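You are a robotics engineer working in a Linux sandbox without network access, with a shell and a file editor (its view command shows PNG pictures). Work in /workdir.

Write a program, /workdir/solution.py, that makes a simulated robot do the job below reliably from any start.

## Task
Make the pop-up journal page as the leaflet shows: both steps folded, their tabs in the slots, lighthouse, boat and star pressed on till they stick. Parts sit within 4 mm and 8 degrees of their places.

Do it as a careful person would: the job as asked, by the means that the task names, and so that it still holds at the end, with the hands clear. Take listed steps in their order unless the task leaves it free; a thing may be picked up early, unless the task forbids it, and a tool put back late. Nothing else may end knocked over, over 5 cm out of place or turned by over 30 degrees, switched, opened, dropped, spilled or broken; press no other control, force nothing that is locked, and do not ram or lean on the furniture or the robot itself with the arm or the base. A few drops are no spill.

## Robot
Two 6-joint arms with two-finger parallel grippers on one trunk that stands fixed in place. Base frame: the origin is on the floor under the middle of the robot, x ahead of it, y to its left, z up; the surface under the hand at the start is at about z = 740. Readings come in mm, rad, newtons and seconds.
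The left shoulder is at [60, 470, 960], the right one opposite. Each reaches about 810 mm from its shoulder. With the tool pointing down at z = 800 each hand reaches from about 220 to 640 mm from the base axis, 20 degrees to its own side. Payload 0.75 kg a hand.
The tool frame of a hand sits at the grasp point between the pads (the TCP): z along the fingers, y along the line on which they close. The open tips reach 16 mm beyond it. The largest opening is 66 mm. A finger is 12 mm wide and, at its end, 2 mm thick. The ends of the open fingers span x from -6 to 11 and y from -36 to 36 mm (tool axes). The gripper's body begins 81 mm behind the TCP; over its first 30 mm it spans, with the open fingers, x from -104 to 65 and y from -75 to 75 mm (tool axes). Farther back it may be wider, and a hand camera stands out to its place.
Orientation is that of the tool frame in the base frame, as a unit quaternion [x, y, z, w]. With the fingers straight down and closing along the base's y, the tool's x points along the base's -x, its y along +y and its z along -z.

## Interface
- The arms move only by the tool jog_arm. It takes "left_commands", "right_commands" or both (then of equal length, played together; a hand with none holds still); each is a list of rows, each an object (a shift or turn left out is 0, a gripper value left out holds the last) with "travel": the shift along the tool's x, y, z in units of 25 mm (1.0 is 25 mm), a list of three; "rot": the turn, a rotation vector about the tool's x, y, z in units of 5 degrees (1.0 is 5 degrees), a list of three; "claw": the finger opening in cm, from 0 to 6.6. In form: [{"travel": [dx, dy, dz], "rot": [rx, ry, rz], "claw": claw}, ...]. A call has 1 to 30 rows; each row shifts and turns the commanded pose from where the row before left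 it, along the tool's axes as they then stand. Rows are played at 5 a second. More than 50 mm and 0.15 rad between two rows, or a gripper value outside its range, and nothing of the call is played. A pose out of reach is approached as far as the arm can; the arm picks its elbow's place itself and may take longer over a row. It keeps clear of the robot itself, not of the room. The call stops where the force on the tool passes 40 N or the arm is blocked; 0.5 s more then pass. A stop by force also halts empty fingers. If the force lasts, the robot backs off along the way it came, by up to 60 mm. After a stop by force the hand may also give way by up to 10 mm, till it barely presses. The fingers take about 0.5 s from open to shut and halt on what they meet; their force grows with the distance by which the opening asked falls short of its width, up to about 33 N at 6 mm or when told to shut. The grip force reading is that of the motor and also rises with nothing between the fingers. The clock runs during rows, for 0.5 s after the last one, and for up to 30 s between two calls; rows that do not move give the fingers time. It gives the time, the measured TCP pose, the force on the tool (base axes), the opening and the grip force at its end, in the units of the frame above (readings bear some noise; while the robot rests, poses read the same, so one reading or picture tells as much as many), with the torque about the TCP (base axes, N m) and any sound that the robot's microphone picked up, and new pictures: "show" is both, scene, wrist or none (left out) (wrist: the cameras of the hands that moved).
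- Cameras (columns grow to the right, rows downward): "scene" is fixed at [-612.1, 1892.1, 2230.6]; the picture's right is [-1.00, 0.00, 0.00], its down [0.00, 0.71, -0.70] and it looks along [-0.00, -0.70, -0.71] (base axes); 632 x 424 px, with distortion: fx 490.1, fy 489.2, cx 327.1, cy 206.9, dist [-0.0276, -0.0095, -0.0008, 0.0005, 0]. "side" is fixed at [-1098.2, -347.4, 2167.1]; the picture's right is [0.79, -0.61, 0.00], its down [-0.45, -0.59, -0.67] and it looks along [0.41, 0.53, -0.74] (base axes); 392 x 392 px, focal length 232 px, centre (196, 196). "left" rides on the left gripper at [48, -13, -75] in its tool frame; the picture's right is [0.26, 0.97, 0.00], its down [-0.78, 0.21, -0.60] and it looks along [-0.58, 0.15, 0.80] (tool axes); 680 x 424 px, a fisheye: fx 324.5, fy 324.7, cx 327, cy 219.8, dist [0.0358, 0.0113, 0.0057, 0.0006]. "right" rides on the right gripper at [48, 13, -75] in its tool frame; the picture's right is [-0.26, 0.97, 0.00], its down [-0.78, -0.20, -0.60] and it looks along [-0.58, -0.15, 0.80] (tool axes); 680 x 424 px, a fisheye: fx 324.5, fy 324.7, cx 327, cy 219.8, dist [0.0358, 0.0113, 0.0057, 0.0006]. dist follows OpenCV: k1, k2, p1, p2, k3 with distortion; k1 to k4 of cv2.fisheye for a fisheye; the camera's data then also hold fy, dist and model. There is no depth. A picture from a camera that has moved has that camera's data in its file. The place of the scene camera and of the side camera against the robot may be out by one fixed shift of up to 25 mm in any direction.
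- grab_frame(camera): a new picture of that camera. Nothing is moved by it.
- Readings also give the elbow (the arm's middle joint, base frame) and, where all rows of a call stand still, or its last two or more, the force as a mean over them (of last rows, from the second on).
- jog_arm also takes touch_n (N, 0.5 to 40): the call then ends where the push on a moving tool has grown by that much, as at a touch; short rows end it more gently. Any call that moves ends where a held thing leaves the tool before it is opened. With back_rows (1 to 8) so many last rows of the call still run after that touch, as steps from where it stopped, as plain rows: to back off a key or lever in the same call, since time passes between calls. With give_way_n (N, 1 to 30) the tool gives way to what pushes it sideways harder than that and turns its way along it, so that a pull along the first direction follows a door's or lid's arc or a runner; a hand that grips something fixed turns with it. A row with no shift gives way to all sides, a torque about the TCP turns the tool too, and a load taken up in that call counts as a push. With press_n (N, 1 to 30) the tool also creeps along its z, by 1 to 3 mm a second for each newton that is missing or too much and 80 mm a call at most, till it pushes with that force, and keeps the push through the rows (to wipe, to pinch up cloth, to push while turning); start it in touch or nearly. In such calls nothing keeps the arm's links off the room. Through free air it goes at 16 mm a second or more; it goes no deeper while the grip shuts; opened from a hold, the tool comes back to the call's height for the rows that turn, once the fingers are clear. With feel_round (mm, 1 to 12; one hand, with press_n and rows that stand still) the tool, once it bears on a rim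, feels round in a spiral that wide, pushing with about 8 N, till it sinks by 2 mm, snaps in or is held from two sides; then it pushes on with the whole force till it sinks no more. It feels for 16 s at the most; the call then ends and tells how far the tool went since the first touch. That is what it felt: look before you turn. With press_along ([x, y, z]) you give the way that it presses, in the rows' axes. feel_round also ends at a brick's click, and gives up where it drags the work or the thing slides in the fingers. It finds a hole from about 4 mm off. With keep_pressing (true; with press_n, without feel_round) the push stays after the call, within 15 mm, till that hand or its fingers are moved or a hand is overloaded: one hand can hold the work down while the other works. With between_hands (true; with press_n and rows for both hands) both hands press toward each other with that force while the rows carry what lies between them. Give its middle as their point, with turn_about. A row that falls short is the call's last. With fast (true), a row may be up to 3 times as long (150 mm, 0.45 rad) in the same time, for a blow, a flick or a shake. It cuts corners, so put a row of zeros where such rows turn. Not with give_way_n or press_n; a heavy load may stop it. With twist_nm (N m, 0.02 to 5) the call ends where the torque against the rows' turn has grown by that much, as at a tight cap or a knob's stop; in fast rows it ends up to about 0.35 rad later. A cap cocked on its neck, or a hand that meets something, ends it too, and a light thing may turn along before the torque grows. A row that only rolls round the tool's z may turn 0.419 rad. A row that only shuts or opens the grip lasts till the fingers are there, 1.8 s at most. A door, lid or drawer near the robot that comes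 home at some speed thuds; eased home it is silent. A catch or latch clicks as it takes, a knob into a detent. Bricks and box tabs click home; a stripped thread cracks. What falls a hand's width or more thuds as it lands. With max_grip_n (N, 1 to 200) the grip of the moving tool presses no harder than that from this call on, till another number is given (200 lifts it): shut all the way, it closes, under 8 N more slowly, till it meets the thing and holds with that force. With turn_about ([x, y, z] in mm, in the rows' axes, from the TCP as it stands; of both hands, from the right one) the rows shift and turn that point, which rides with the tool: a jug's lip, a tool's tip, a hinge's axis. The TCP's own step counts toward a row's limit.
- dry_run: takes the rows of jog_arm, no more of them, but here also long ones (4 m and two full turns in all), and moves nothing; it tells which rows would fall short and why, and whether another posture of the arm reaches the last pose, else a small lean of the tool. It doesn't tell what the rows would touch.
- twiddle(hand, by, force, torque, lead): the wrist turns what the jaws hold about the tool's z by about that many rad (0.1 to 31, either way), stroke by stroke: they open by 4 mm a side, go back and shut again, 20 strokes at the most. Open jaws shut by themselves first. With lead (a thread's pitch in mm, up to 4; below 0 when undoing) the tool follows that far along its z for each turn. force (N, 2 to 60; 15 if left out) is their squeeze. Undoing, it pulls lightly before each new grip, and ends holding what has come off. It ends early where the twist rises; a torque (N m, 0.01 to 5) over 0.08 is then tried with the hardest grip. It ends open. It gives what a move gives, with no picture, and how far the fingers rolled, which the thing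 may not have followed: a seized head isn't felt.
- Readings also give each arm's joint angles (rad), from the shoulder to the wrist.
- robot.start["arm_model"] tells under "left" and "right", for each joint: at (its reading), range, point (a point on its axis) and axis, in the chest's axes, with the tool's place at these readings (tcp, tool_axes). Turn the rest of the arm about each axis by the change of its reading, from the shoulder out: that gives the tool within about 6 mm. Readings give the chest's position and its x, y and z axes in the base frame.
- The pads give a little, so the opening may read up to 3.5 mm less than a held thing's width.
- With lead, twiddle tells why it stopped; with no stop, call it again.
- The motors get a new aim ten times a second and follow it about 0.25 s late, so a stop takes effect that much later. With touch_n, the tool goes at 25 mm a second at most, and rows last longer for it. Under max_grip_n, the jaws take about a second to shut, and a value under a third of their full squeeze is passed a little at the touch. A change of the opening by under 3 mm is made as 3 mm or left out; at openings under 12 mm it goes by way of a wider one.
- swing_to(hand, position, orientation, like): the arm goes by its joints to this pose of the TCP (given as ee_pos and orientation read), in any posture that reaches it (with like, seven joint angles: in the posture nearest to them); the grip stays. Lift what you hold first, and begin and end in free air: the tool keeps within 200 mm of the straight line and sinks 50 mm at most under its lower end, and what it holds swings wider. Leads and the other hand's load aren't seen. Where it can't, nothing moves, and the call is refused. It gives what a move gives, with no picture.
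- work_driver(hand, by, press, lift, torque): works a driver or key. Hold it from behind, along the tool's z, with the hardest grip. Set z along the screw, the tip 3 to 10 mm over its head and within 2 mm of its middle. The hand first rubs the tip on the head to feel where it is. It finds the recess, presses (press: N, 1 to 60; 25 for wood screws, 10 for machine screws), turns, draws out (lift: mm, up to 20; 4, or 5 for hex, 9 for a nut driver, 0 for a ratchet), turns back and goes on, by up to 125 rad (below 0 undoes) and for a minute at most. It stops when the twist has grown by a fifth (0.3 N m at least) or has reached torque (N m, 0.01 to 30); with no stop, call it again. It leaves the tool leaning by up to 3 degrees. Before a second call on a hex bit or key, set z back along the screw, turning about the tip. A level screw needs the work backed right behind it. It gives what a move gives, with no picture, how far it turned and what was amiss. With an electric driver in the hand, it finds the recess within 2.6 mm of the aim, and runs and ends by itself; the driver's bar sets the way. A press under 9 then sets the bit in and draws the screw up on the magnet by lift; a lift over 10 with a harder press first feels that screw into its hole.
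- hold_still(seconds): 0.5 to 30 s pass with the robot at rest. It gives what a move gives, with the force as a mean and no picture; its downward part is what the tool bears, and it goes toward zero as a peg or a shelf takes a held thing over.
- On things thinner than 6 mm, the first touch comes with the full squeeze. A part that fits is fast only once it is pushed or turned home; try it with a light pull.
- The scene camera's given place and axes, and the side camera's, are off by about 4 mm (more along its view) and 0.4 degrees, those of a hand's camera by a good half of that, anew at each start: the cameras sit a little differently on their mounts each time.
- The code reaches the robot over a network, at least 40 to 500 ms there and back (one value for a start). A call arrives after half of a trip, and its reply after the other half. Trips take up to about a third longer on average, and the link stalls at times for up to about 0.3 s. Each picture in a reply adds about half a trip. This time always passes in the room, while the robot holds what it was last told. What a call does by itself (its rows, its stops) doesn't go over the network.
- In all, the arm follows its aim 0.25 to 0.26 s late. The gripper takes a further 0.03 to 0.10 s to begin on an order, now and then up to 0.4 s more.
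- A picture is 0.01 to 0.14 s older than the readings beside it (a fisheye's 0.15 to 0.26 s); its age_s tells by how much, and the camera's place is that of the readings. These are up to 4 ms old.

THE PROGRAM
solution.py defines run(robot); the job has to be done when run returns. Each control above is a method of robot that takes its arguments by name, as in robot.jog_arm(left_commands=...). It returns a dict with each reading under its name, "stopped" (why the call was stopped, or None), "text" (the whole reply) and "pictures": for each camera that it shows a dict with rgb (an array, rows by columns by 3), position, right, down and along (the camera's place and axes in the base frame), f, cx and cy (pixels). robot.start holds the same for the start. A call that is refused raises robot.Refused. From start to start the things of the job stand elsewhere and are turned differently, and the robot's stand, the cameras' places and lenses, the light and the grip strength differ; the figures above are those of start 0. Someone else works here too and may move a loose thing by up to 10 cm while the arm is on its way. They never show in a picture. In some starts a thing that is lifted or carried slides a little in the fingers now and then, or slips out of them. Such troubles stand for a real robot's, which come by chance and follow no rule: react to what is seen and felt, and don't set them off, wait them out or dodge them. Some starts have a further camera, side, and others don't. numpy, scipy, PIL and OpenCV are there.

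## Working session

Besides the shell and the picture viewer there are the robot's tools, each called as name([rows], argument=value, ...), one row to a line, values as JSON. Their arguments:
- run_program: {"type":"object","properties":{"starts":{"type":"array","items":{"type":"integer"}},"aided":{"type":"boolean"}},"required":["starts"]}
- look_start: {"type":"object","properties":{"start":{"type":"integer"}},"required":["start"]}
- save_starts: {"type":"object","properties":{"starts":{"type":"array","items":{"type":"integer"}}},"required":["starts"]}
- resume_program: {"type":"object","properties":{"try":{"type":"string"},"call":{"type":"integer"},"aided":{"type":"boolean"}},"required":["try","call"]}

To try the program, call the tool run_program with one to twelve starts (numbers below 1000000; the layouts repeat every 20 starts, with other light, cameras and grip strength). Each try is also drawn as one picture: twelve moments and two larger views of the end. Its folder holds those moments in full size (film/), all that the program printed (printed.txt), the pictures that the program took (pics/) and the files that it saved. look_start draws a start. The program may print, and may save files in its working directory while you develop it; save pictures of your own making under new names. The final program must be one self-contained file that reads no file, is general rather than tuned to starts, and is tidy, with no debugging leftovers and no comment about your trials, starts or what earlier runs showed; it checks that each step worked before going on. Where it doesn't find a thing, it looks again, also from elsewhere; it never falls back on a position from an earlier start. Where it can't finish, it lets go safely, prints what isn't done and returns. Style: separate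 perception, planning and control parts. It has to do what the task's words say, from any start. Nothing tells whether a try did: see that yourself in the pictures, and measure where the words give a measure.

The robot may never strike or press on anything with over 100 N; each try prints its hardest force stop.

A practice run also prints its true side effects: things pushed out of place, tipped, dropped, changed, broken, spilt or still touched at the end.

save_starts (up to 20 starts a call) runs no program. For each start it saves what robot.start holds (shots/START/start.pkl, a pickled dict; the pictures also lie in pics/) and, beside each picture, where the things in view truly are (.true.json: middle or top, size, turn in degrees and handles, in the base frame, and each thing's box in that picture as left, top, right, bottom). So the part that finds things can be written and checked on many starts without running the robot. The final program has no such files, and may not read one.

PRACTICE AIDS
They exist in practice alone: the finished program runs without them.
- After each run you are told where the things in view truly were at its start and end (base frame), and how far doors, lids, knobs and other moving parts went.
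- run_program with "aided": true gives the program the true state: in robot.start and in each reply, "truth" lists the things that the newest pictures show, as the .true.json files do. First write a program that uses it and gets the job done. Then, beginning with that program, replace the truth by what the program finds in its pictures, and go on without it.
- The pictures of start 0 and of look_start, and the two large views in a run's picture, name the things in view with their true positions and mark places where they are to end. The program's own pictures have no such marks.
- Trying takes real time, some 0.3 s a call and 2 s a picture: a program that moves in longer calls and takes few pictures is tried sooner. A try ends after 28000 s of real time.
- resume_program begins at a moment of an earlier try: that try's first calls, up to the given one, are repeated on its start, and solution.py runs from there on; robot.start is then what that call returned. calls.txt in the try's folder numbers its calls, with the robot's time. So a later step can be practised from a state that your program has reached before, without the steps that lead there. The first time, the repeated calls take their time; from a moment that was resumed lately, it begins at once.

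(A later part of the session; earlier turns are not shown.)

View /workdir/pics/a.png

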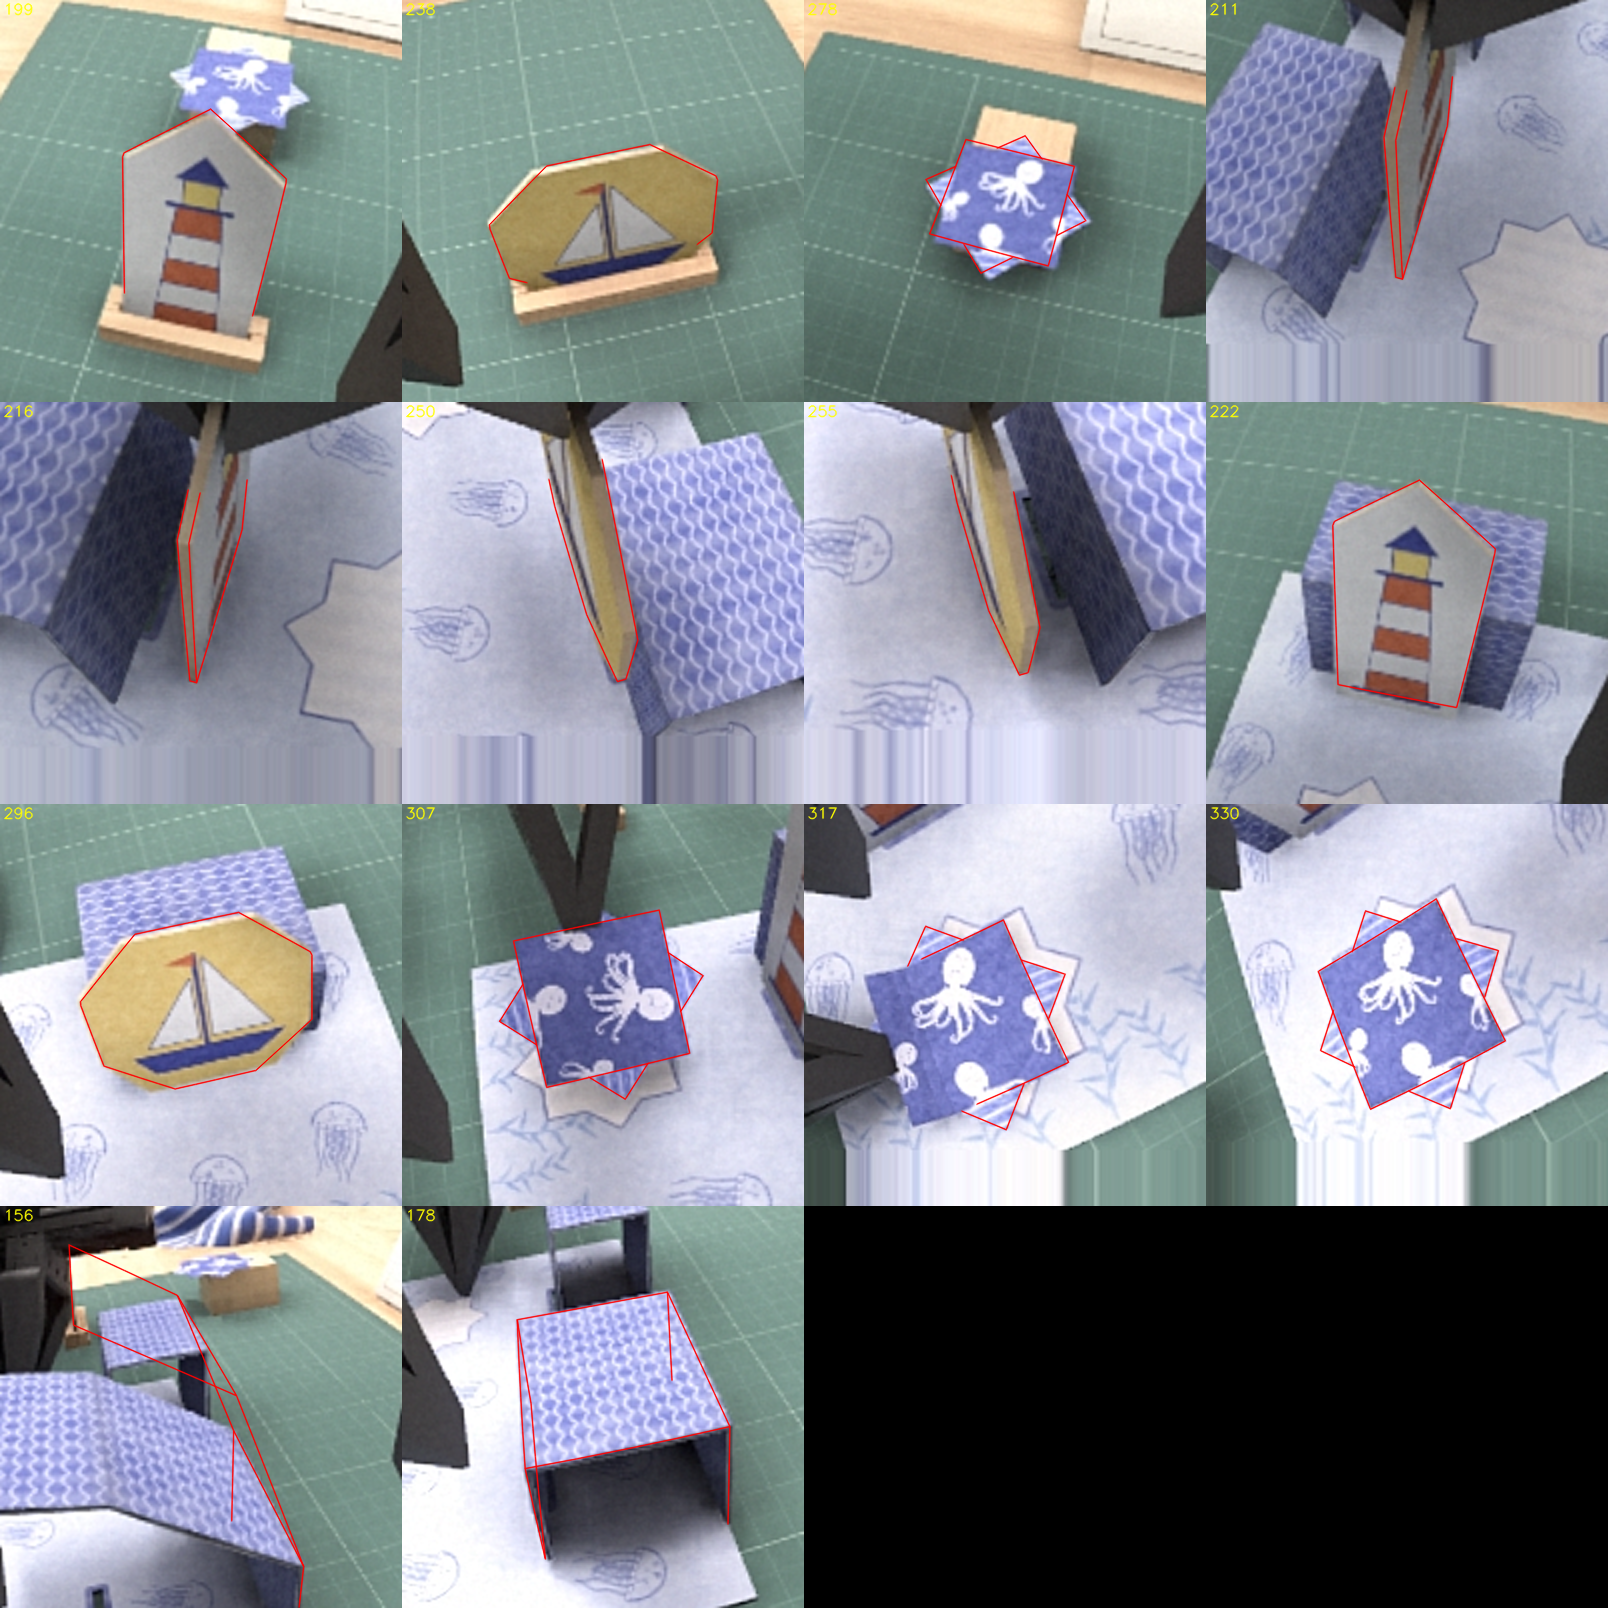

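```bash
cd /workdir && wc -l src/*.py dev/*.py && cat src/a_base.py src/c_model.py
```

```text
   175 src/a_base.py
   213 src/b_vision.py
   118 src/b_vision2.py
   168 src/c_model.py
   162 src/d_plan.py
   234 src/e_control.py
   335 src/f_job.py
    16 dev/a1.py
    14 dev/a2.py
    16 dev/a3.py
    28 dev/a4.py
    29 dev/a5.py
    18 dev/c1.py
     2 dev/c2.py
    28 dev/coll.py
    87 dev/dbg.py
    18 dev/e1.py
    15 dev/e10.py
    19 dev/e11.py
    24 dev/e12.py
    22 dev/e13.py
    16 dev/e14.py
    17 dev/e15.py
    16 dev/e16.py
    19 dev/e17.py
    14 dev/e18.py
    14 dev/e19.py
    21 dev/e2.py
    18 dev/e20.py
    22 dev/e21.py
    23 dev/e22.py
    25 dev/e3.py
    26 dev/e4.py
    23 dev/e5.py
    16 dev/e6.py
    14 dev/e7.py
    16 dev/e8.py
    21 dev/e9.py
     9 dev/f1.py
    54 dev/f2.py
    48 dev/f3.py
    53 dev/fit0.py
     3 dev/g1.py
    33 dev/g2.py
    29 dev/g3.py
     3 dev/g4.py
    29 dev/geo.py
    26 dev/kin.py
    15 dev/kin0.py
     5 dev/lg.py
    31 dev/lib.py
    54 dev/lib0.py
     6 dev/m1.py
    29 dev/m2.py
    16 dev/mont.py
    18 dev/plot.py
    23 dev/stub.py
    10 dev/t1.py
    19 dev/t10.py
    13 dev/t11.py
    16 dev/t12.py
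    14 dev/t13.py
     7 dev/t14.py
    12 dev/t2.py
    19 dev/t3.py
    13 dev/t4.py
    12 dev/t5.py
    12 dev/t6.py
     7 dev/t7.py
    14 dev/t8.py
    13 dev/t9.py
    16 dev/views.py
  2743 total
"""Makes the pop-up journal page: folds both steps, then sticks on lighthouse, boat and star.

Lengths are in mm.  Work is planned in the kit frame: its origin is the middle of the page's
top face, x runs from the page toward the flat strips, y to the left and z up.
"""
import math
import re
from dataclasses import dataclass
from itertools import zip_longest

import cv2
import numpy as np
from scipy.ndimage import gaussian_filter1d, map_coordinates
from scipy.spatial.transform import Rotation

# ======================================================================================
# Geometry
# ======================================================================================

X, Y, Z = np.eye(3)


class Trouble(Exception):
    """A step did not work out."""


def vec(*values):
    return np.array(values, float)


def unit(v):
    return v / np.linalg.norm(v, axis=-1, keepdims=True)


def turn(rotvec):
    """Rotation matrix of a rotation vector (rad)."""
    angle = math.sqrt(rotvec[0] ** 2 + rotvec[1] ** 2 + rotvec[2] ** 2)
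    if angle < 1e-12:
        return np.eye(3)
    x, y, z = rotvec / angle
    k = np.array([[0, -z, y], [z, 0, -x], [-y, x, 0]])
    return np.eye(3) + math.sin(angle) * k + (1 - math.cos(angle)) * k @ k


def about(axis, degrees):
    return turn(axis * math.radians(degrees))


def rotvec_of(matrix):
    return Rotation.from_matrix(matrix).as_rotvec()


def squared_up(matrix):
    u, _, vt = np.linalg.svd(matrix)
    return u @ vt


class Pose:
    """A rigid placement: origin p and axes R."""

    def __init__(self, p=(0, 0, 0), R=np.eye(3)):
        self.p, self.R = np.array(p, float), R

    def __matmul__(self, other):
        return Pose(self.p + self.R @ other.p, self.R @ other.R)

    def inverse(self):
        return Pose(-self.R.T @ self.p, self.R.T)

    def apply(self, points):
        return np.asarray(points, float) @ self.R.T + self.p

    def shifted(self, shift):
        return Pose(self.p + shift, self.R)

    def nudged(self, change):
        """Shifted by change[:3] and turned about its own origin by change[3:]."""
        return Pose(self.p + change[:3], turn(change[3:6]) @ self.R)

    def minus(self, other):
        """The nudge that takes other to this pose."""
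        return np.concatenate([self.p - other.p, rotvec_of(self.R @ other.R.T)])


def solve(residuals, x, steps, rounds=5):
    """Gauss-Newton with numeric slopes.  Returns the solution and its information matrix."""
    x = np.array(x, float)
    for _ in range(rounds):
        r = residuals(x)
        slopes = np.array([(residuals(x + s * e) - r) / s for s, e in zip(steps, np.eye(len(x)))]).T
        information = slopes.T @ slopes
        change = np.linalg.solve(information, slopes.T @ r)
        x -= change
        if change @ information @ change < 1e-2:
            break
    return x, information


def softened(r, scale):
    """Residuals whose squares grow only slowly beyond scale, so that strays count little."""
    return np.sign(r) * scale * np.sqrt(np.log1p((r / scale) ** 2))


# ======================================================================================
# The kit and the hand
# ======================================================================================

CARD = 1.6                      # thickness of the strips
MAT_Z = -2.5
HINGE_X, HINGE_Z = 70.0, -0.9   # the crease between the page and a strip
PAGE_HALF = (70.0, 115.0)
SLOT_HALF = (1.85, 14.0)
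TAB_HALF, TAB_LENGTH, SHOULDER_GAP = 12.5, 3.0, 2.0


@dataclass(frozen=True)
class Step:
    name: str
    y: float
    half_width: float
    height: float
    depth: float
    hold: tuple                 # x, y and lean of the hand that holds the page while this step is folded

    @property
    def side(self):
        """Sign of y at the strip's outer edge; the hand of that side folds it."""
        return 1 if self.y > 0 else -1

    @property
    def slot_x(self):
        return HINGE_X - self.depth

    @property
    def face_length(self):
        return self.height - SHOULDER_GAP

    @property
    def flat_end(self):
        return HINGE_X + self.height + self.depth + self.face_length

    def corners(self, folds):
        """The three creases and the free end on the strip's middle line, for these angles of the creases."""
        headings = np.radians(np.cumsum(folds, axis=-1))
        panels = vec(self.height, self.depth, self.face_length)[:, None] * np.stack(
            [np.cos(headings), 0 * headings, np.sin(headings)], axis=-1)
        return vec(HINGE_X, self.y, HINGE_Z) + np.insert(np.cumsum(panels, axis=-2), 0, 0, axis=-2)


TALL = Step("tall step", 58.0, 34.0, 52.0, 38.0, (6.0, -60.0, 40.0))
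LOW = Step("low step", -52.0, 36.0, 38.0, 52.0, (-5.0, 85.0, 34.0))
STEPS = (TALL, LOW)


@dataclass(frozen=True)
class Part:
    """A gummed part.  A cutout's origin is the middle of its foot, the star's is its centre."""
    name: str
    home: tuple                 # where it waits on the board
    place: tuple                # where it belongs on the page
    step: Step = None
    profile: tuple = ()         # y and z of a cutout's corners on one side, from its foot up
    grip_z: float = 0.0         # how high above its foot a cutout is taken


LIGHTHOUSE = Part("lighthouse", (50.0, 220.0, -2.0), (TALL.slot_x - CARD, TALL.y, 0.0), TALL,
                  ((21, 0), (21, 76), (0, 94)), 72.0)
BOAT = Part("boat", (48.0, -220.0, -2.0), (LOW.slot_x - CARD, LOW.y, 0.0), LOW,
            ((14.1, 0), (34, 19.9), (34, 48.1), (14.1, 68)), 57.0)
STAR = Part("star", (148.0, 220.0, 28.3), (-30.0, 62.0, 0.6))
STAR_POINT = 29.0               # from the star's centre to its points

TIP = Pose((3.7, 0.0, 15.4))    # middle of the shut fingertips, in the tool frame
TIP_HALF = 4.9
FULL_OPENING = 66.0


# ======================================================================================
# The arm's model, learnt from the pictures
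# ======================================================================================

JOINTS = [0, 1, 3, 4, 5, 6]     # of the seven readings; the third is no joint


class Kinematics:
    """The arm as its readings have it, in the base frame."""

    def __init__(self, start, hand):
        model, chest = start["arm_model"][hand], Pose(start["chest position"], np.array(start["chest axes"]).T)
        self.rest = np.array(model["at"])[JOINTS]
        self.limits = np.array(model["range"])[JOINTS]
        self.points = chest.apply(np.array(model["point"])[JOINTS])
        self.axes = unit(np.array(model["axis"])[JOINTS]) @ chest.R.T
        self.tool = chest @ Pose(model["tcp"], squared_up(np.array(model["tool_axes"]).T))

    def chain(self, q):
        """The tool's pose, and a point on and the direction of each joint's axis."""
        p, R = np.zeros(3), np.eye(3)
        points, axes = np.empty((6, 3)), np.empty((6, 3))
        for k in range(6):
            points[k], axes[k] = R @ self.points[k] + p, R @ self.axes[k]
            R = R @ turn((q[k] - self.rest[k]) * self.axes[k])
            p = points[k] - R @ self.points[k]
        return Pose(p, R) @ self.tool, points, axes

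    def pose(self, q):
        return self.chain(q)[0]

    def jacobian(self, q):
        tool, points, axes = self.chain(q)
        return tool, np.vstack([np.cross(axes, tool.p - points).T, axes.T])

    def joints(self, pose, near):
        """The joint angles for a pose, or None where it is out of reach."""
        q, weights = near.copy(), vec(1, 1, 1, 200, 200, 200)
        for _ in range(60):
            tool, jacobian = self.jacobian(q)
            error, jacobian = pose.minus(tool) * weights, jacobian * weights[:, None]
            if np.abs(error).max() < 0.01:
                return q
            change = np.linalg.solve(jacobian.T @ jacobian + 2 * np.eye(6), jacobian.T @ error)
            q += change * min(1.0, 0.3 / np.abs(change).max())
        return None

    def joints_read(self, q, pose):
        """Blends the rounded joint readings with the finer reading of the tool's pose."""
        weights = 1 / vec(0.1, 0.1, 0.1, 1e-3, 1e-3, 1e-3)
        tool, jacobian = self.jacobian(q)
        jacobian = jacobian * weights[:, None]
        return q + np.linalg.solve(jacobian.T @ jacobian + np.eye(6) / 8e-4 ** 2,
                                   jacobian.T @ (pose.minus(tool) * weights))

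    def weight_torques(self, q):
        """Roughly what the links' weight puts on each joint (N m)."""
        tool, points, axes = self.chain(q)
        places = np.array([(points[1] + points[2]) / 2, (points[2] + points[3]) / 2, (points[3] + points[4]) / 2,
                           points[5], tool.apply((-10, 0, -125))])
        masses = vec(0.9, 0.35, 0.41, 0.2, 0.6)
        levers = np.array([masses[k:] @ (places[k:] - points[j]) for j, k in enumerate((0, 0, 1, 2, 3, 4))])
        return -9.81e-3 * (levers[:, 1] * axes[:, 0] - levers[:, 0] * axes[:, 1])


class Calibration:
    """Maps joint readings to the hand's true pose in the kit frame.

    A Kalman filter learns the page's place, each joint's offset, gain, sag and play, and the camera's seat.
    """
    KIT, OFFSET, GAIN, SAG, PLAY, SEAT = (slice(6 * k, 6 * k + 6) for k in range(6))
    SPREAD = np.concatenate([
        vec(60, 60, 20, 0.005, 0.005, 0.15), vec(0.03, 0.025, 0.03, 0.06, 0.04, 0.06), np.full(6, 0.005),
        1e-3 * vec(0.1, 0.7, 1.5, 5, 5, 5), 1e-3 * vec(0.3, 0.3, 0.4, 1.5, 0.8, 1.2),
        vec(2.5, 1.5, 3.5, 0.004, 0.004, 0.004)])
    SCATTER = vec(0.2, 0.2, 0.2, 1.2e-3, 1.2e-3, 1.2e-3)    # of a sighting about the model

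    def __init__(self, kinematics, kit, seat):
        self.kinematics, self.base, self.seat = kinematics, kit.inverse(), seat
        self.values = np.zeros(len(self.SPREAD))
        self.covariance = np.diag(self.SPREAD ** 2)

    def _base(self, values):
        return Pose(values[0:3], turn(values[3:6])) @ self.base

    def _joint_errors(self, values, q, weight, ways):
        return (values[self.OFFSET] + values[self.GAIN] * (q - self.kinematics.rest)
                + values[self.SAG] * weight + values[self.PLAY] * ways)

    def _tool(self, values, q, weight, ways):
        return self._base(values) @ self.kinematics.pose(q + self._joint_errors(values, q, weight, ways))

    def _camera(self, values, q, weight, ways):
        return self._tool(values, q, weight, ways) @ self.seat.nudged(values[self.SEAT])

    def kit(self):
        """The kit's pose in the base frame."""
        return self._base(self.values).inverse()

    def tip(self, q, ways=0):
        return self._tool(self.values, q, self.kinematics.weight_torques(q), ways) @ TIP

    def camera(self, q, ways=0):
        return self._camera(self.values, q, self.kinematics.weight_torques(q), ways)

    def camera_spread(self, q):
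        """How far off camera(q) may be, as a nudge."""
        weight = self.kinematics.weight_torques(q)
        camera = self._camera(self.values, q, weight, 0)
        slopes = np.array([self._camera(self.values + step, q, weight, 0).minus(camera)
                           for step in np.diag(self.SPREAD * 1e-3)]).T / (self.SPREAD * 1e-3)
        return np.sqrt(np.diag(slopes @ self.covariance @ slopes.T) + self.SCATTER ** 2)

    def joints(self, tip, near):
        """The joint readings at which the fingertips truly have this pose, or None."""
        errors = self._joint_errors(self.values, near, self.kinematics.weight_torques(near), 0)
        true = self.kinematics.joints(self.kit() @ tip @ TIP.inverse(), near + errors)
        if true is None:
            return None
        q = true - errors
        return true - self._joint_errors(self.values, q, self.kinematics.weight_torques(q), 0)

    @classmethod
    def _root(cls, information):
        covariance = np.linalg.inv(information + np.diag(vec(1e-4, 1e-4, 1e-4, 1, 1, 1))) + np.diag(cls.SCATTER ** 2)
        return np.linalg.cholesky(np.linalg.inv(covariance)).T

    def _learn(self, predict, fit):
        mean, prior, root = self.values, np.linalg.cholesky(np.linalg.inv(self.covariance)).T, self._root(fit.information)
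        self.values, information = solve(
            lambda values: np.concatenate([prior @ (values - mean), root @ predict(values).minus(fit.pose)]),
            mean, self.SPREAD * 1e-3)
        self.covariance = np.linalg.inv(information)

    def camera_seat(self):
        return self.seat.nudged(self.values[self.SEAT])

    def add_seat(self, fit):
        """Takes in where the fingers' outlines put the camera on the hand."""
        self._learn(lambda values: self.seat.nudged(values[self.SEAT]), fit)

    def add(self, q, ways, fit):
        """Takes in where the page's edges put the camera."""
        weight = self.kinematics.weight_torques(q)
        self._learn(lambda values: self._camera(values, q, weight, ways), fit)

    def loosen(self, shift):
        """Allows for the page having slid by about this much."""
        self.covariance[[0, 1, 5], [0, 1, 5]] += vec(shift, shift, shift / 150) ** 2

    def move_kit(self, kit):
        """The page has been found at another pose, given in the kit frame so far."""
        place = Pose(self.values[0:3], turn(self.values[3:6]))
        self.base = place.inverse() @ kit.inverse() @ place @ self.base


class Servos:
    """How far each joint's command must lead it (rad) for its weight, its friction and a push."""
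    STIFFNESS = vec(43, 265, 227, 78, 37, 10.4)             # N m per rad
    SAG = 1e-3 * vec(0, -2.55, -4.8, 0, 0, 0)               # per N m of weight
    FRICTION = 1e-3 * vec(4.4, 4.0, 8.7, 3.4, 2.7, 6.2)
    LOAD_FRICTION = 1e-3 * vec(0, 1.1, 0, 0, 0, 0)          # per N m of weight

    @classmethod
    def lead(cls, weight, ways, torques):
        return cls.SAG * weight + ways * (cls.FRICTION + cls.LOAD_FRICTION * np.abs(weight)) + torques / cls.STIFFNESS
```

```bash
cd /workdir && cat src/b_vision.py src/b_vision2.py
```

```text
# ======================================================================================
# Perception
# ======================================================================================

OTHER, MAT, PAPER, WOOD, DARK = range(5)


class Picture:
    """A hand camera's picture, with its fisheye lens and each pixel's material."""

    def __init__(self, data):
        self.rgb = np.asarray(data["rgb"]).astype(np.float32)
        self.focal = vec(data["f"], data.get("fy", data["f"]))
        self.centre = vec(data["cx"], data["cy"])
        self.dist = np.asarray(data["dist"], float)
        self.read_pose = Pose(data["position"],
                              squared_up(np.column_stack([data["right"], data["down"], data["along"]])))
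        self.grey = self.rgb.mean(axis=2)
        self.material = self._materials()
        self.pose = None        # the camera in the kit frame, once known
        self._tones = {}

    def _materials(self):
        """Sorts pixels by colour, judged against the green mat so that the light doesn't matter."""
        log = np.log(cv2.GaussianBlur(self.rgb, (0, 0), 1.0) + 4)
        green = log[..., 1] - 0.5 * (log[..., 0] + log[..., 2])
        cool = log[..., 2] - log[..., 0]
        level = log[..., 2]
        seed = (green > 0.09) & (cool > -0.05) & (log[..., 1] > math.log(55))
        material = np.full(green.shape, OTHER, np.uint8)
        if seed.sum() < 500:
            self.green = self.cool = self.level = np.zeros_like(green)
            return material
        mat_green = np.median(green[seed])
        self.green, self.cool = green - mat_green, cool - np.median(cool[seed])
        self.level = level - np.median(level[seed])
        material[(self.green < -0.09) & (self.cool > -0.3) & (self.level > 0.2)] = PAPER
        material[(self.cool < -0.3) & (self.level > -0.4)] = WOOD
        material[(self.green < -0.08) & (self.level < -0.4)] = DARK
        material[(self.green > -0.07) & (self.cool > -0.2) & (self.level > -0.7)] = MAT
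        return material

    def tones(self, blur):
        """Lightness, warmth and greenness, on scales that the light's strength doesn't change."""
        if blur not in self._tones:
            mix = np.float32([[0.17, 0.17, 0.17], [1.0, 0.0, -1.0], [-0.75, 1.5, -0.75]])
            self._tones[blur] = cv2.GaussianBlur(np.log(self.rgb + 25) @ mix.T, (0, 0), 0.8 * blur)
        return self._tones[blur]

    def _bend(self, angle):
        a2, k = angle * angle, self.dist
        return 1 + a2 * (k[0] + a2 * (k[1] + a2 * (k[2] + a2 * k[3])))

    def project(self, points, pose=None):
        pose = pose or self.pose
        local = (np.asarray(points, float) - pose.p) @ pose.R
        radius = np.hypot(local[..., 0], local[..., 1]) + 1e-9
        angle = np.arctan2(radius, local[..., 2])
        return local[..., :2] * (angle * self._bend(angle) / radius)[..., None] * self.focal + self.centre

    def inside(self, pixels, margin=3):
        rows, columns = self.grey.shape
        u, v = pixels[..., 0], pixels[..., 1]
        return (u >= margin) & (u < columns - 1 - margin) & (v >= margin) & (v < rows - 1 - margin)

    def sample(self, image, pixels):
        return map_coordinates(image, [pixels[..., 1], pixels[..., 0]], order=1, mode="nearest")

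    def material_at(self, pixels):
        rows, columns = self.grey.shape
        u = np.clip(np.rint(pixels[..., 0]).astype(int), 0, columns - 1)
        v = np.clip(np.rint(pixels[..., 1]).astype(int), 0, rows - 1)
        return np.where(self.inside(pixels, 1), self.material[v, u], OTHER)


class Edges:
    """Points along model edges.  Seen from the camera, an edge's bright side is on its left."""

    def __init__(self):
        self.points, self.along, self.kinds = [], [], []

    def add(self, corners, kind, spacing=4.0):
        corners = np.asarray(corners, float)
        for a, b in zip(corners[:-1], corners[1:]):
            count = max(1, int(np.linalg.norm(b - a) / spacing))
            for i in range(count):
                self.points.append(a + (b - a) * (i + 0.5) / count)
                self.along.append(unit(b - a))
                self.kinds.append(kind)
        return self

    def add_flat(self, corners, z, kind, spacing=4.0):
        return self.add([(x, y, z) for x, y in corners], kind, spacing)


def kit_edges(flat_steps):
    """The edges of the page, and the slots and strips of the steps that still lie flat."""
    edges = Edges()
    px, py = PAGE_HALF
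    roots = [step.y + side * step.half_width for step in (LOW, TALL) for side in (-1, 1)]
    edges.add_flat([(px, roots[3]), (px, py), (-px, py), (-px, -py), (px, -py), (px, roots[0])], 0.0, "paper", 3.0)
    edges.add_flat([(px, roots[1]), (px, roots[2])], 0.0, "paper", 3.0)
    for step in flat_steps:
        y, w, x, end = step.y, step.half_width, step.slot_x, step.flat_end
        sx, sy = SLOT_HALF
        edges.add_flat([(x - sx, y - sy + 1), (x - sx, y + sy - 1)], 0.0, "slot", 2.0)
        edges.add_flat([(x + sx, y + sy - 1), (x + sx, y - sy + 1)], 0.0, "slot", 2.0)
        edges.add_flat([(x - 1, y + sy), (x + 1, y + sy)], 0.0, "slot", 1.0)
        edges.add_flat([(x + 1, y - sy), (x - 1, y - sy)], 0.0, "slot", 1.0)
        edges.add_flat([(px, y - w), (end, y - w), (end, y - TAB_HALF)], -0.15, "paper")
        edges.add_flat([(end, y + TAB_HALF), (end, y + w), (px, y + w)], -0.15, "paper")
    return edges


def match_edges(picture, pose, edges, reach):
    """Finds each edge point in the picture within reach px of where pose puts it.

    Returns which were found, their pixels and the edges' normals there.
    """
    points, kinds = np.array(edges.points), np.array(edges.kinds)[:, None]
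    pixels = picture.project(points, pose)
    tangent = unit(picture.project(points + 0.1 * np.array(edges.along), pose) - pixels + 1e-9)
    normal = np.column_stack([tangent[:, 1], -tangent[:, 0]])
    offsets = np.arange(-reach - 6, reach + 6.01, 0.5)
    line = pixels[:, None] + offsets[None, :, None] * normal[:, None]
    slope = gaussian_filter1d(picture.sample(picture.grey, line), 1.5, axis=1, order=1)
    material = picture.material_at(line)

    def beside(px, *wanted):
        return np.isin(np.roll(material, -int(2 * px), axis=1), wanted)

    fitting = (kinds == "paper") & beside(2.5, PAPER) & (beside(-3, MAT) | beside(-5, MAT))
    fitting |= (kinds == "slot") & beside(5, PAPER) & (reach < 5)
    fitting |= (kinds == "finger") & beside(3, PAPER, MAT, WOOD) & beside(-3, DARK)
    fitting &= (np.abs(offsets) <= reach) & picture.inside(line) & (slope > 2)
    fitting &= (slope >= np.roll(slope, 1, axis=1)) & (slope >= np.roll(slope, -1, axis=1))
    score = np.where(fitting, slope * np.exp(-0.5 * (offsets / reach) ** 2), 0)
    rows, best = np.arange(len(points)), score.argmax(axis=1)
    found = (score[rows, best] > 0) & ((points - pose.p) @ pose.R[:, 2] > 5)
    before, peak, after = slope[rows, best - 1], slope[rows, best], slope[rows, best + 1]
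    fraction = np.clip(0.5 * (before - after) / np.minimum(before - 2 * peak + after, -1e-6), -0.5, 0.5)
    return found, pixels + (offsets[best] + 0.5 * fraction)[:, None] * normal, normal


@dataclass
class Fit:
    pose: Pose
    information: np.ndarray     # of a nudge of the pose, from the picture alone
    support: int                # edge points that lie on the model


POSE_STEPS = vec(0.01, 0.01, 0.01, 1e-4, 1e-4, 1e-4)


def fit_camera(picture, guess, edges, reaches, spread):
    """Moves the camera from guess (good to about spread) till the model's edges lie on the picture's."""
    points, change = np.array(edges.points), np.zeros(6)
    for reach in reaches:
        found, pixels, normal = match_edges(picture, guess.nudged(change), edges, reach)
        scale = max(0.4, reach / 6)

        def misses(c):
            return ((picture.project(points[found], guess.nudged(c)) - pixels[found]) * normal[found]).sum(axis=1)

        change, information = solve(
            lambda c: np.concatenate([softened(misses(c), scale) / (1.5 * scale), c / spread]), change, POSE_STEPS)
    return Fit(guess.nudged(change), information - np.diag(spread ** -2.0), int((np.abs(misses(change)) < 0.7).sum()))


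def finger_edges(opening):
    """The fingers' outlines near their tips, in the tool frame."""
    edges = Edges()
    for sign in (1, -1):
        mirror = vec(1, sign, 1)
        front, back = (TIP.p + (d * TIP_HALF, opening / 2, 0) for d in (1, -1))
        outer = front + (0, 2.34, 0)
        outer_way, back_way = vec(0.204, 0.42, -1), vec(-0.356, 0.098, -1)
        for line in ([outer + 20 * outer_way, outer + 2 * outer_way], [back + 3 * back_way, back + 40 * back_way],
                     [front - (2, 0, 0), back + (2, 0, 0)]):
            edges.add((np.array(line) * mirror)[::-sign], "finger", 1.5)
    return edges


def find_kit(picture, flat_steps):
    """The page's rough pose in the frame that the picture is placed in, searched for all over the plane z = 0."""
    cell, half, pad = 5.0, 450.0, 56
    gx, gy = np.meshgrid(*[np.arange(-half, half, cell)] * 2, indexing="ij")
    ground = np.stack([gx + picture.pose.p[0], gy + picture.pose.p[1], 0 * gx], axis=-1)
    seen = picture.material_at(picture.project(ground))
    seen[(ground - picture.pose.p) @ picture.pose.R[:, 2] < 20] = OTHER
    on_mat, on_paper = (np.pad((seen == m).astype(np.float32), pad) for m in (MAT, PAPER))
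    tx, ty = np.meshgrid(*[np.arange(-pad, pad + 1) * cell] * 2, indexing="ij")
    best = (-np.inf, None)
    for yaw in range(-45, 46, 3):
        x, y, _ = np.tensordot(about(Z, -yaw), np.stack([tx, ty, 0 * tx]), 1)
        paper = (np.abs(x) < PAGE_HALF[0]) & (np.abs(y) < PAGE_HALF[1])
        for step in flat_steps:
            paper |= (x > 0) & (x < step.flat_end) & (np.abs(y - step.y) < step.half_width)
        rim = (cv2.dilate(paper.astype(np.uint8), np.ones((11, 11))) > 0) & ~paper
        score = (cv2.matchTemplate(on_mat, (2.0 * rim - 2.0 * paper).astype(np.float32), cv2.TM_CCORR)
                 + cv2.matchTemplate(on_paper, (1.0 * paper - 2.0 * rim).astype(np.float32), cv2.TM_CCORR))
        i, j = np.unravel_index(score.argmax(), score.shape)
        if score[i, j] > best[0]:
            best = (score[i, j], Pose(ground[i, j], about(Z, yaw)))
    return best[1]


def locate(picture, flat_steps):
    """Places a picture against the page without any earlier knowledge of where the page lies."""
    return fit_camera(picture, find_kit(picture, flat_steps).inverse() @ picture.pose, kit_edges(flat_steps),
                      (40, 28, 18, 10, 6, 4, 2.5), vec(20, 20, 15, 0.08, 0.08, 0.08))


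# ---- outlines of the parts and the steps

WARMER, BLUER = vec(0, 1, -0.5), vec(-0.4, -1, -0.3)    # how a cutout and the star differ in tone from what is round them


def pieces(corners, length=9.0):
    """A chain of corners, cut into short lines."""
    corners, lines = np.asarray(corners, float), []
    for a, b in zip(corners[:-1], corners[1:]):
        cuts = np.linspace(a, b, math.ceil(np.linalg.norm(b - a) / length) + 1)
        lines += zip(cuts[:-1], cuts[1:])
    return lines


def contrasts(picture, lines, blur, tint):
    """How much more of the tint there is left of each line than right of it; with no tint, how much the sides differ."""
    ends = picture.project(lines).astype(np.float32)
    along = ends[..., 1, :] - ends[..., 0, :]
    across = unit(along + 1e-4)[..., None, ::-1] * np.float32([blur, -blur])
    points = ends[..., :1, :] + along[..., None, :] * np.linspace(0.1, 0.9, 5, dtype=np.float32)[:, None]
    left, right = (cv2.remap(picture.tones(blur), (points + side * across).reshape(len(lines), -1, 2), None,
                             cv2.INTER_LINEAR, borderMode=cv2.BORDER_REPLICATE) for side in (1, -1))
    difference = (left - right).reshape(*lines.shape[:2], 5, 3).mean(axis=2)
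    return (np.linalg.norm(difference, axis=-1) if tint is None else difference @ tint) * picture.inside(ends).all(axis=-1)


def trace(picture, outline, start, spread, coarsest, tint=None):
    """Searches about start for the values at which outline(values) best lies on colour edges.

    A population of guesses is bred while the picture, blurred by coarsest px at first, gets sharper.
    Returns the best values and the share of the outline that is on an edge then.
    """
    random, start, spread = np.random.default_rng(0), vec(*start), vec(*spread)
    weights = np.linalg.norm(np.diff(picture.project(outline(start[None])[0]), axis=1)[:, 0], axis=1) + 8
    weights /= weights.sum()
    guesses = random.normal(size=(3000, len(start)))
    for blur, scatter in zip(np.repeat(np.geomspace(coarsest, 1.2, 5), 6), np.geomspace(0.3, 0.01, 30)):
        contrast = contrasts(picture, outline(start + guesses * spread), blur, tint)
        order = np.argsort(0.01 * (guesses ** 2).sum(axis=1) - np.arcsinh(contrast / 0.1) @ weights)
        best = guesses[order[:40]]
        a, b, c = best[random.integers(len(best), size=(3, 360))]
        guesses = np.vstack([best, a + 0.6 * (b - c) + scatter * random.normal(size=a.shape)])
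    return start + best[0] * spread, float((contrast[order[0]] > 0.07) @ weights)


def trace_part(picture, lines, tint, guess, spread, coarsest=4.0, pivot=(0, 0, 0)):
    """The pose of a stiff thing with these lines, and how surely it is seen.

    The guess is good to about spread: mm along and degrees about its own axes, at the pivot.
    """
    lines, guess = np.array(lines) - pivot, guess @ Pose(pivot)

    def outline(values):
        turns = Rotation.from_rotvec(values[:, 3:], degrees=True).as_matrix()
        return guess.apply((lines.reshape(-1, 3) @ turns.transpose(0, 2, 1) + values[:, None, :3])).reshape(-1, *lines.shape)

    values, share = trace(picture, outline, np.zeros(6), spread, coarsest, tint)
    return guess @ Pose(values[:3], turn(np.radians(values[3:]))) @ Pose(-vec(*pivot)), share


def cutout_lines(part, eye, with_rim=False):
    """A cutout's silhouette from a point in front of it, in its frame; with_rim, also the front edge of its rim."""
    ring = [vec(0, -y, z) for y, z in part.profile] + [vec(0, y, z) for y, z in part.profile[::-1] if y]
    sides = list(zip(ring, ring[1:] + ring[:1]))
    depths = [X * CARD / 2 * np.sign((eye - a) @ np.cross(X, b - a)) for a, b in sides]
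    lines = []
    for (a, b), depth, before in zip(sides, depths, depths[-1:] + depths):
        lines += pieces([a + before, a + depth, b + depth])
        if with_rim and depth[0] > 0:
            lines += pieces([b - depth, a - depth])
    return lines


def star_lines(up_to=math.inf):
    """The edges of the star's two squares, as far as they lie right of a line across it."""
    def at(degrees, radius, z):
        return about(Z, degrees) @ vec(radius, 0, z)

    notch = STAR_POINT * math.cos(math.radians(45)) / math.cos(math.radians(22.5))
    lines = pieces([at(degrees, STAR_POINT, 0.6) for degrees in range(45, 406, 90)])
    for degrees in range(0, 360, 90):
        lines += pieces([at(degrees - 22.5, notch, 0), at(degrees, STAR_POINT, 0), at(degrees + 22.5, notch, 0)], 13)
    return [line for line in lines if max(line[0][1], line[1][1]) < up_to]


def see_cutout(picture, part, guess, spread, hidden=-1.0):
    """A cutout from in front, but for so much of its foot."""
    lines = cutout_lines(part, guess.inverse().apply(picture.pose.p))
    return trace_part(picture, [(a, b) for a, b in lines if min(a[2], b[2]) > hidden], WARMER, guess, spread)


def see_held_cutout(picture, part, guess):
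    """A cutout in the fingers, by what shows of it, nearly edge on, under their tips."""
    eye, tip = guess.inverse().apply(picture.pose.p), vec(0, part.step.side * (TIP_HALF + 3), part.grip_z)
    under = part.step.side * np.cross(X, tip - eye)
    lines = [(a, b) for a, b in cutout_lines(part, eye, with_rim=part is LIGHTHOUSE) if min((a - eye) @ under, (b - eye) @ under) > 0]
    return trace_part(picture, lines, WARMER, guess, (1, 4, 3, 3, 1.5, 1.5), 2.5, (0, 0, part.grip_z))


def see_star(picture, guess, spread, up_to=math.inf):
    return trace_part(picture, star_lines(up_to), BLUER, guess, spread)


def see_step(picture, step, start, spread):
    """The angles of a strip's three creases, and how surely they are seen."""
    cuts = np.linspace(0, 1, 5)[:, None]
    across = np.linspace(-1, 1, 6)[:, None] * step.half_width * Y

    def outline(folds):
        corners = step.corners(folds)
        panels = corners[:, :-1, None] + cuts * np.diff(corners, axis=1)[:, :, None]
        chains = [panels + across[0], panels + across[-1], corners[:, 1:, None] + across]
        return np.concatenate([np.stack([chain[:, :, :-1], chain[:, :, 1:]], axis=3).reshape(len(folds), -1, 2, 3)
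                               for chain in chains], axis=1)

    return trace(picture, outline, start, spread, 5.0)
```

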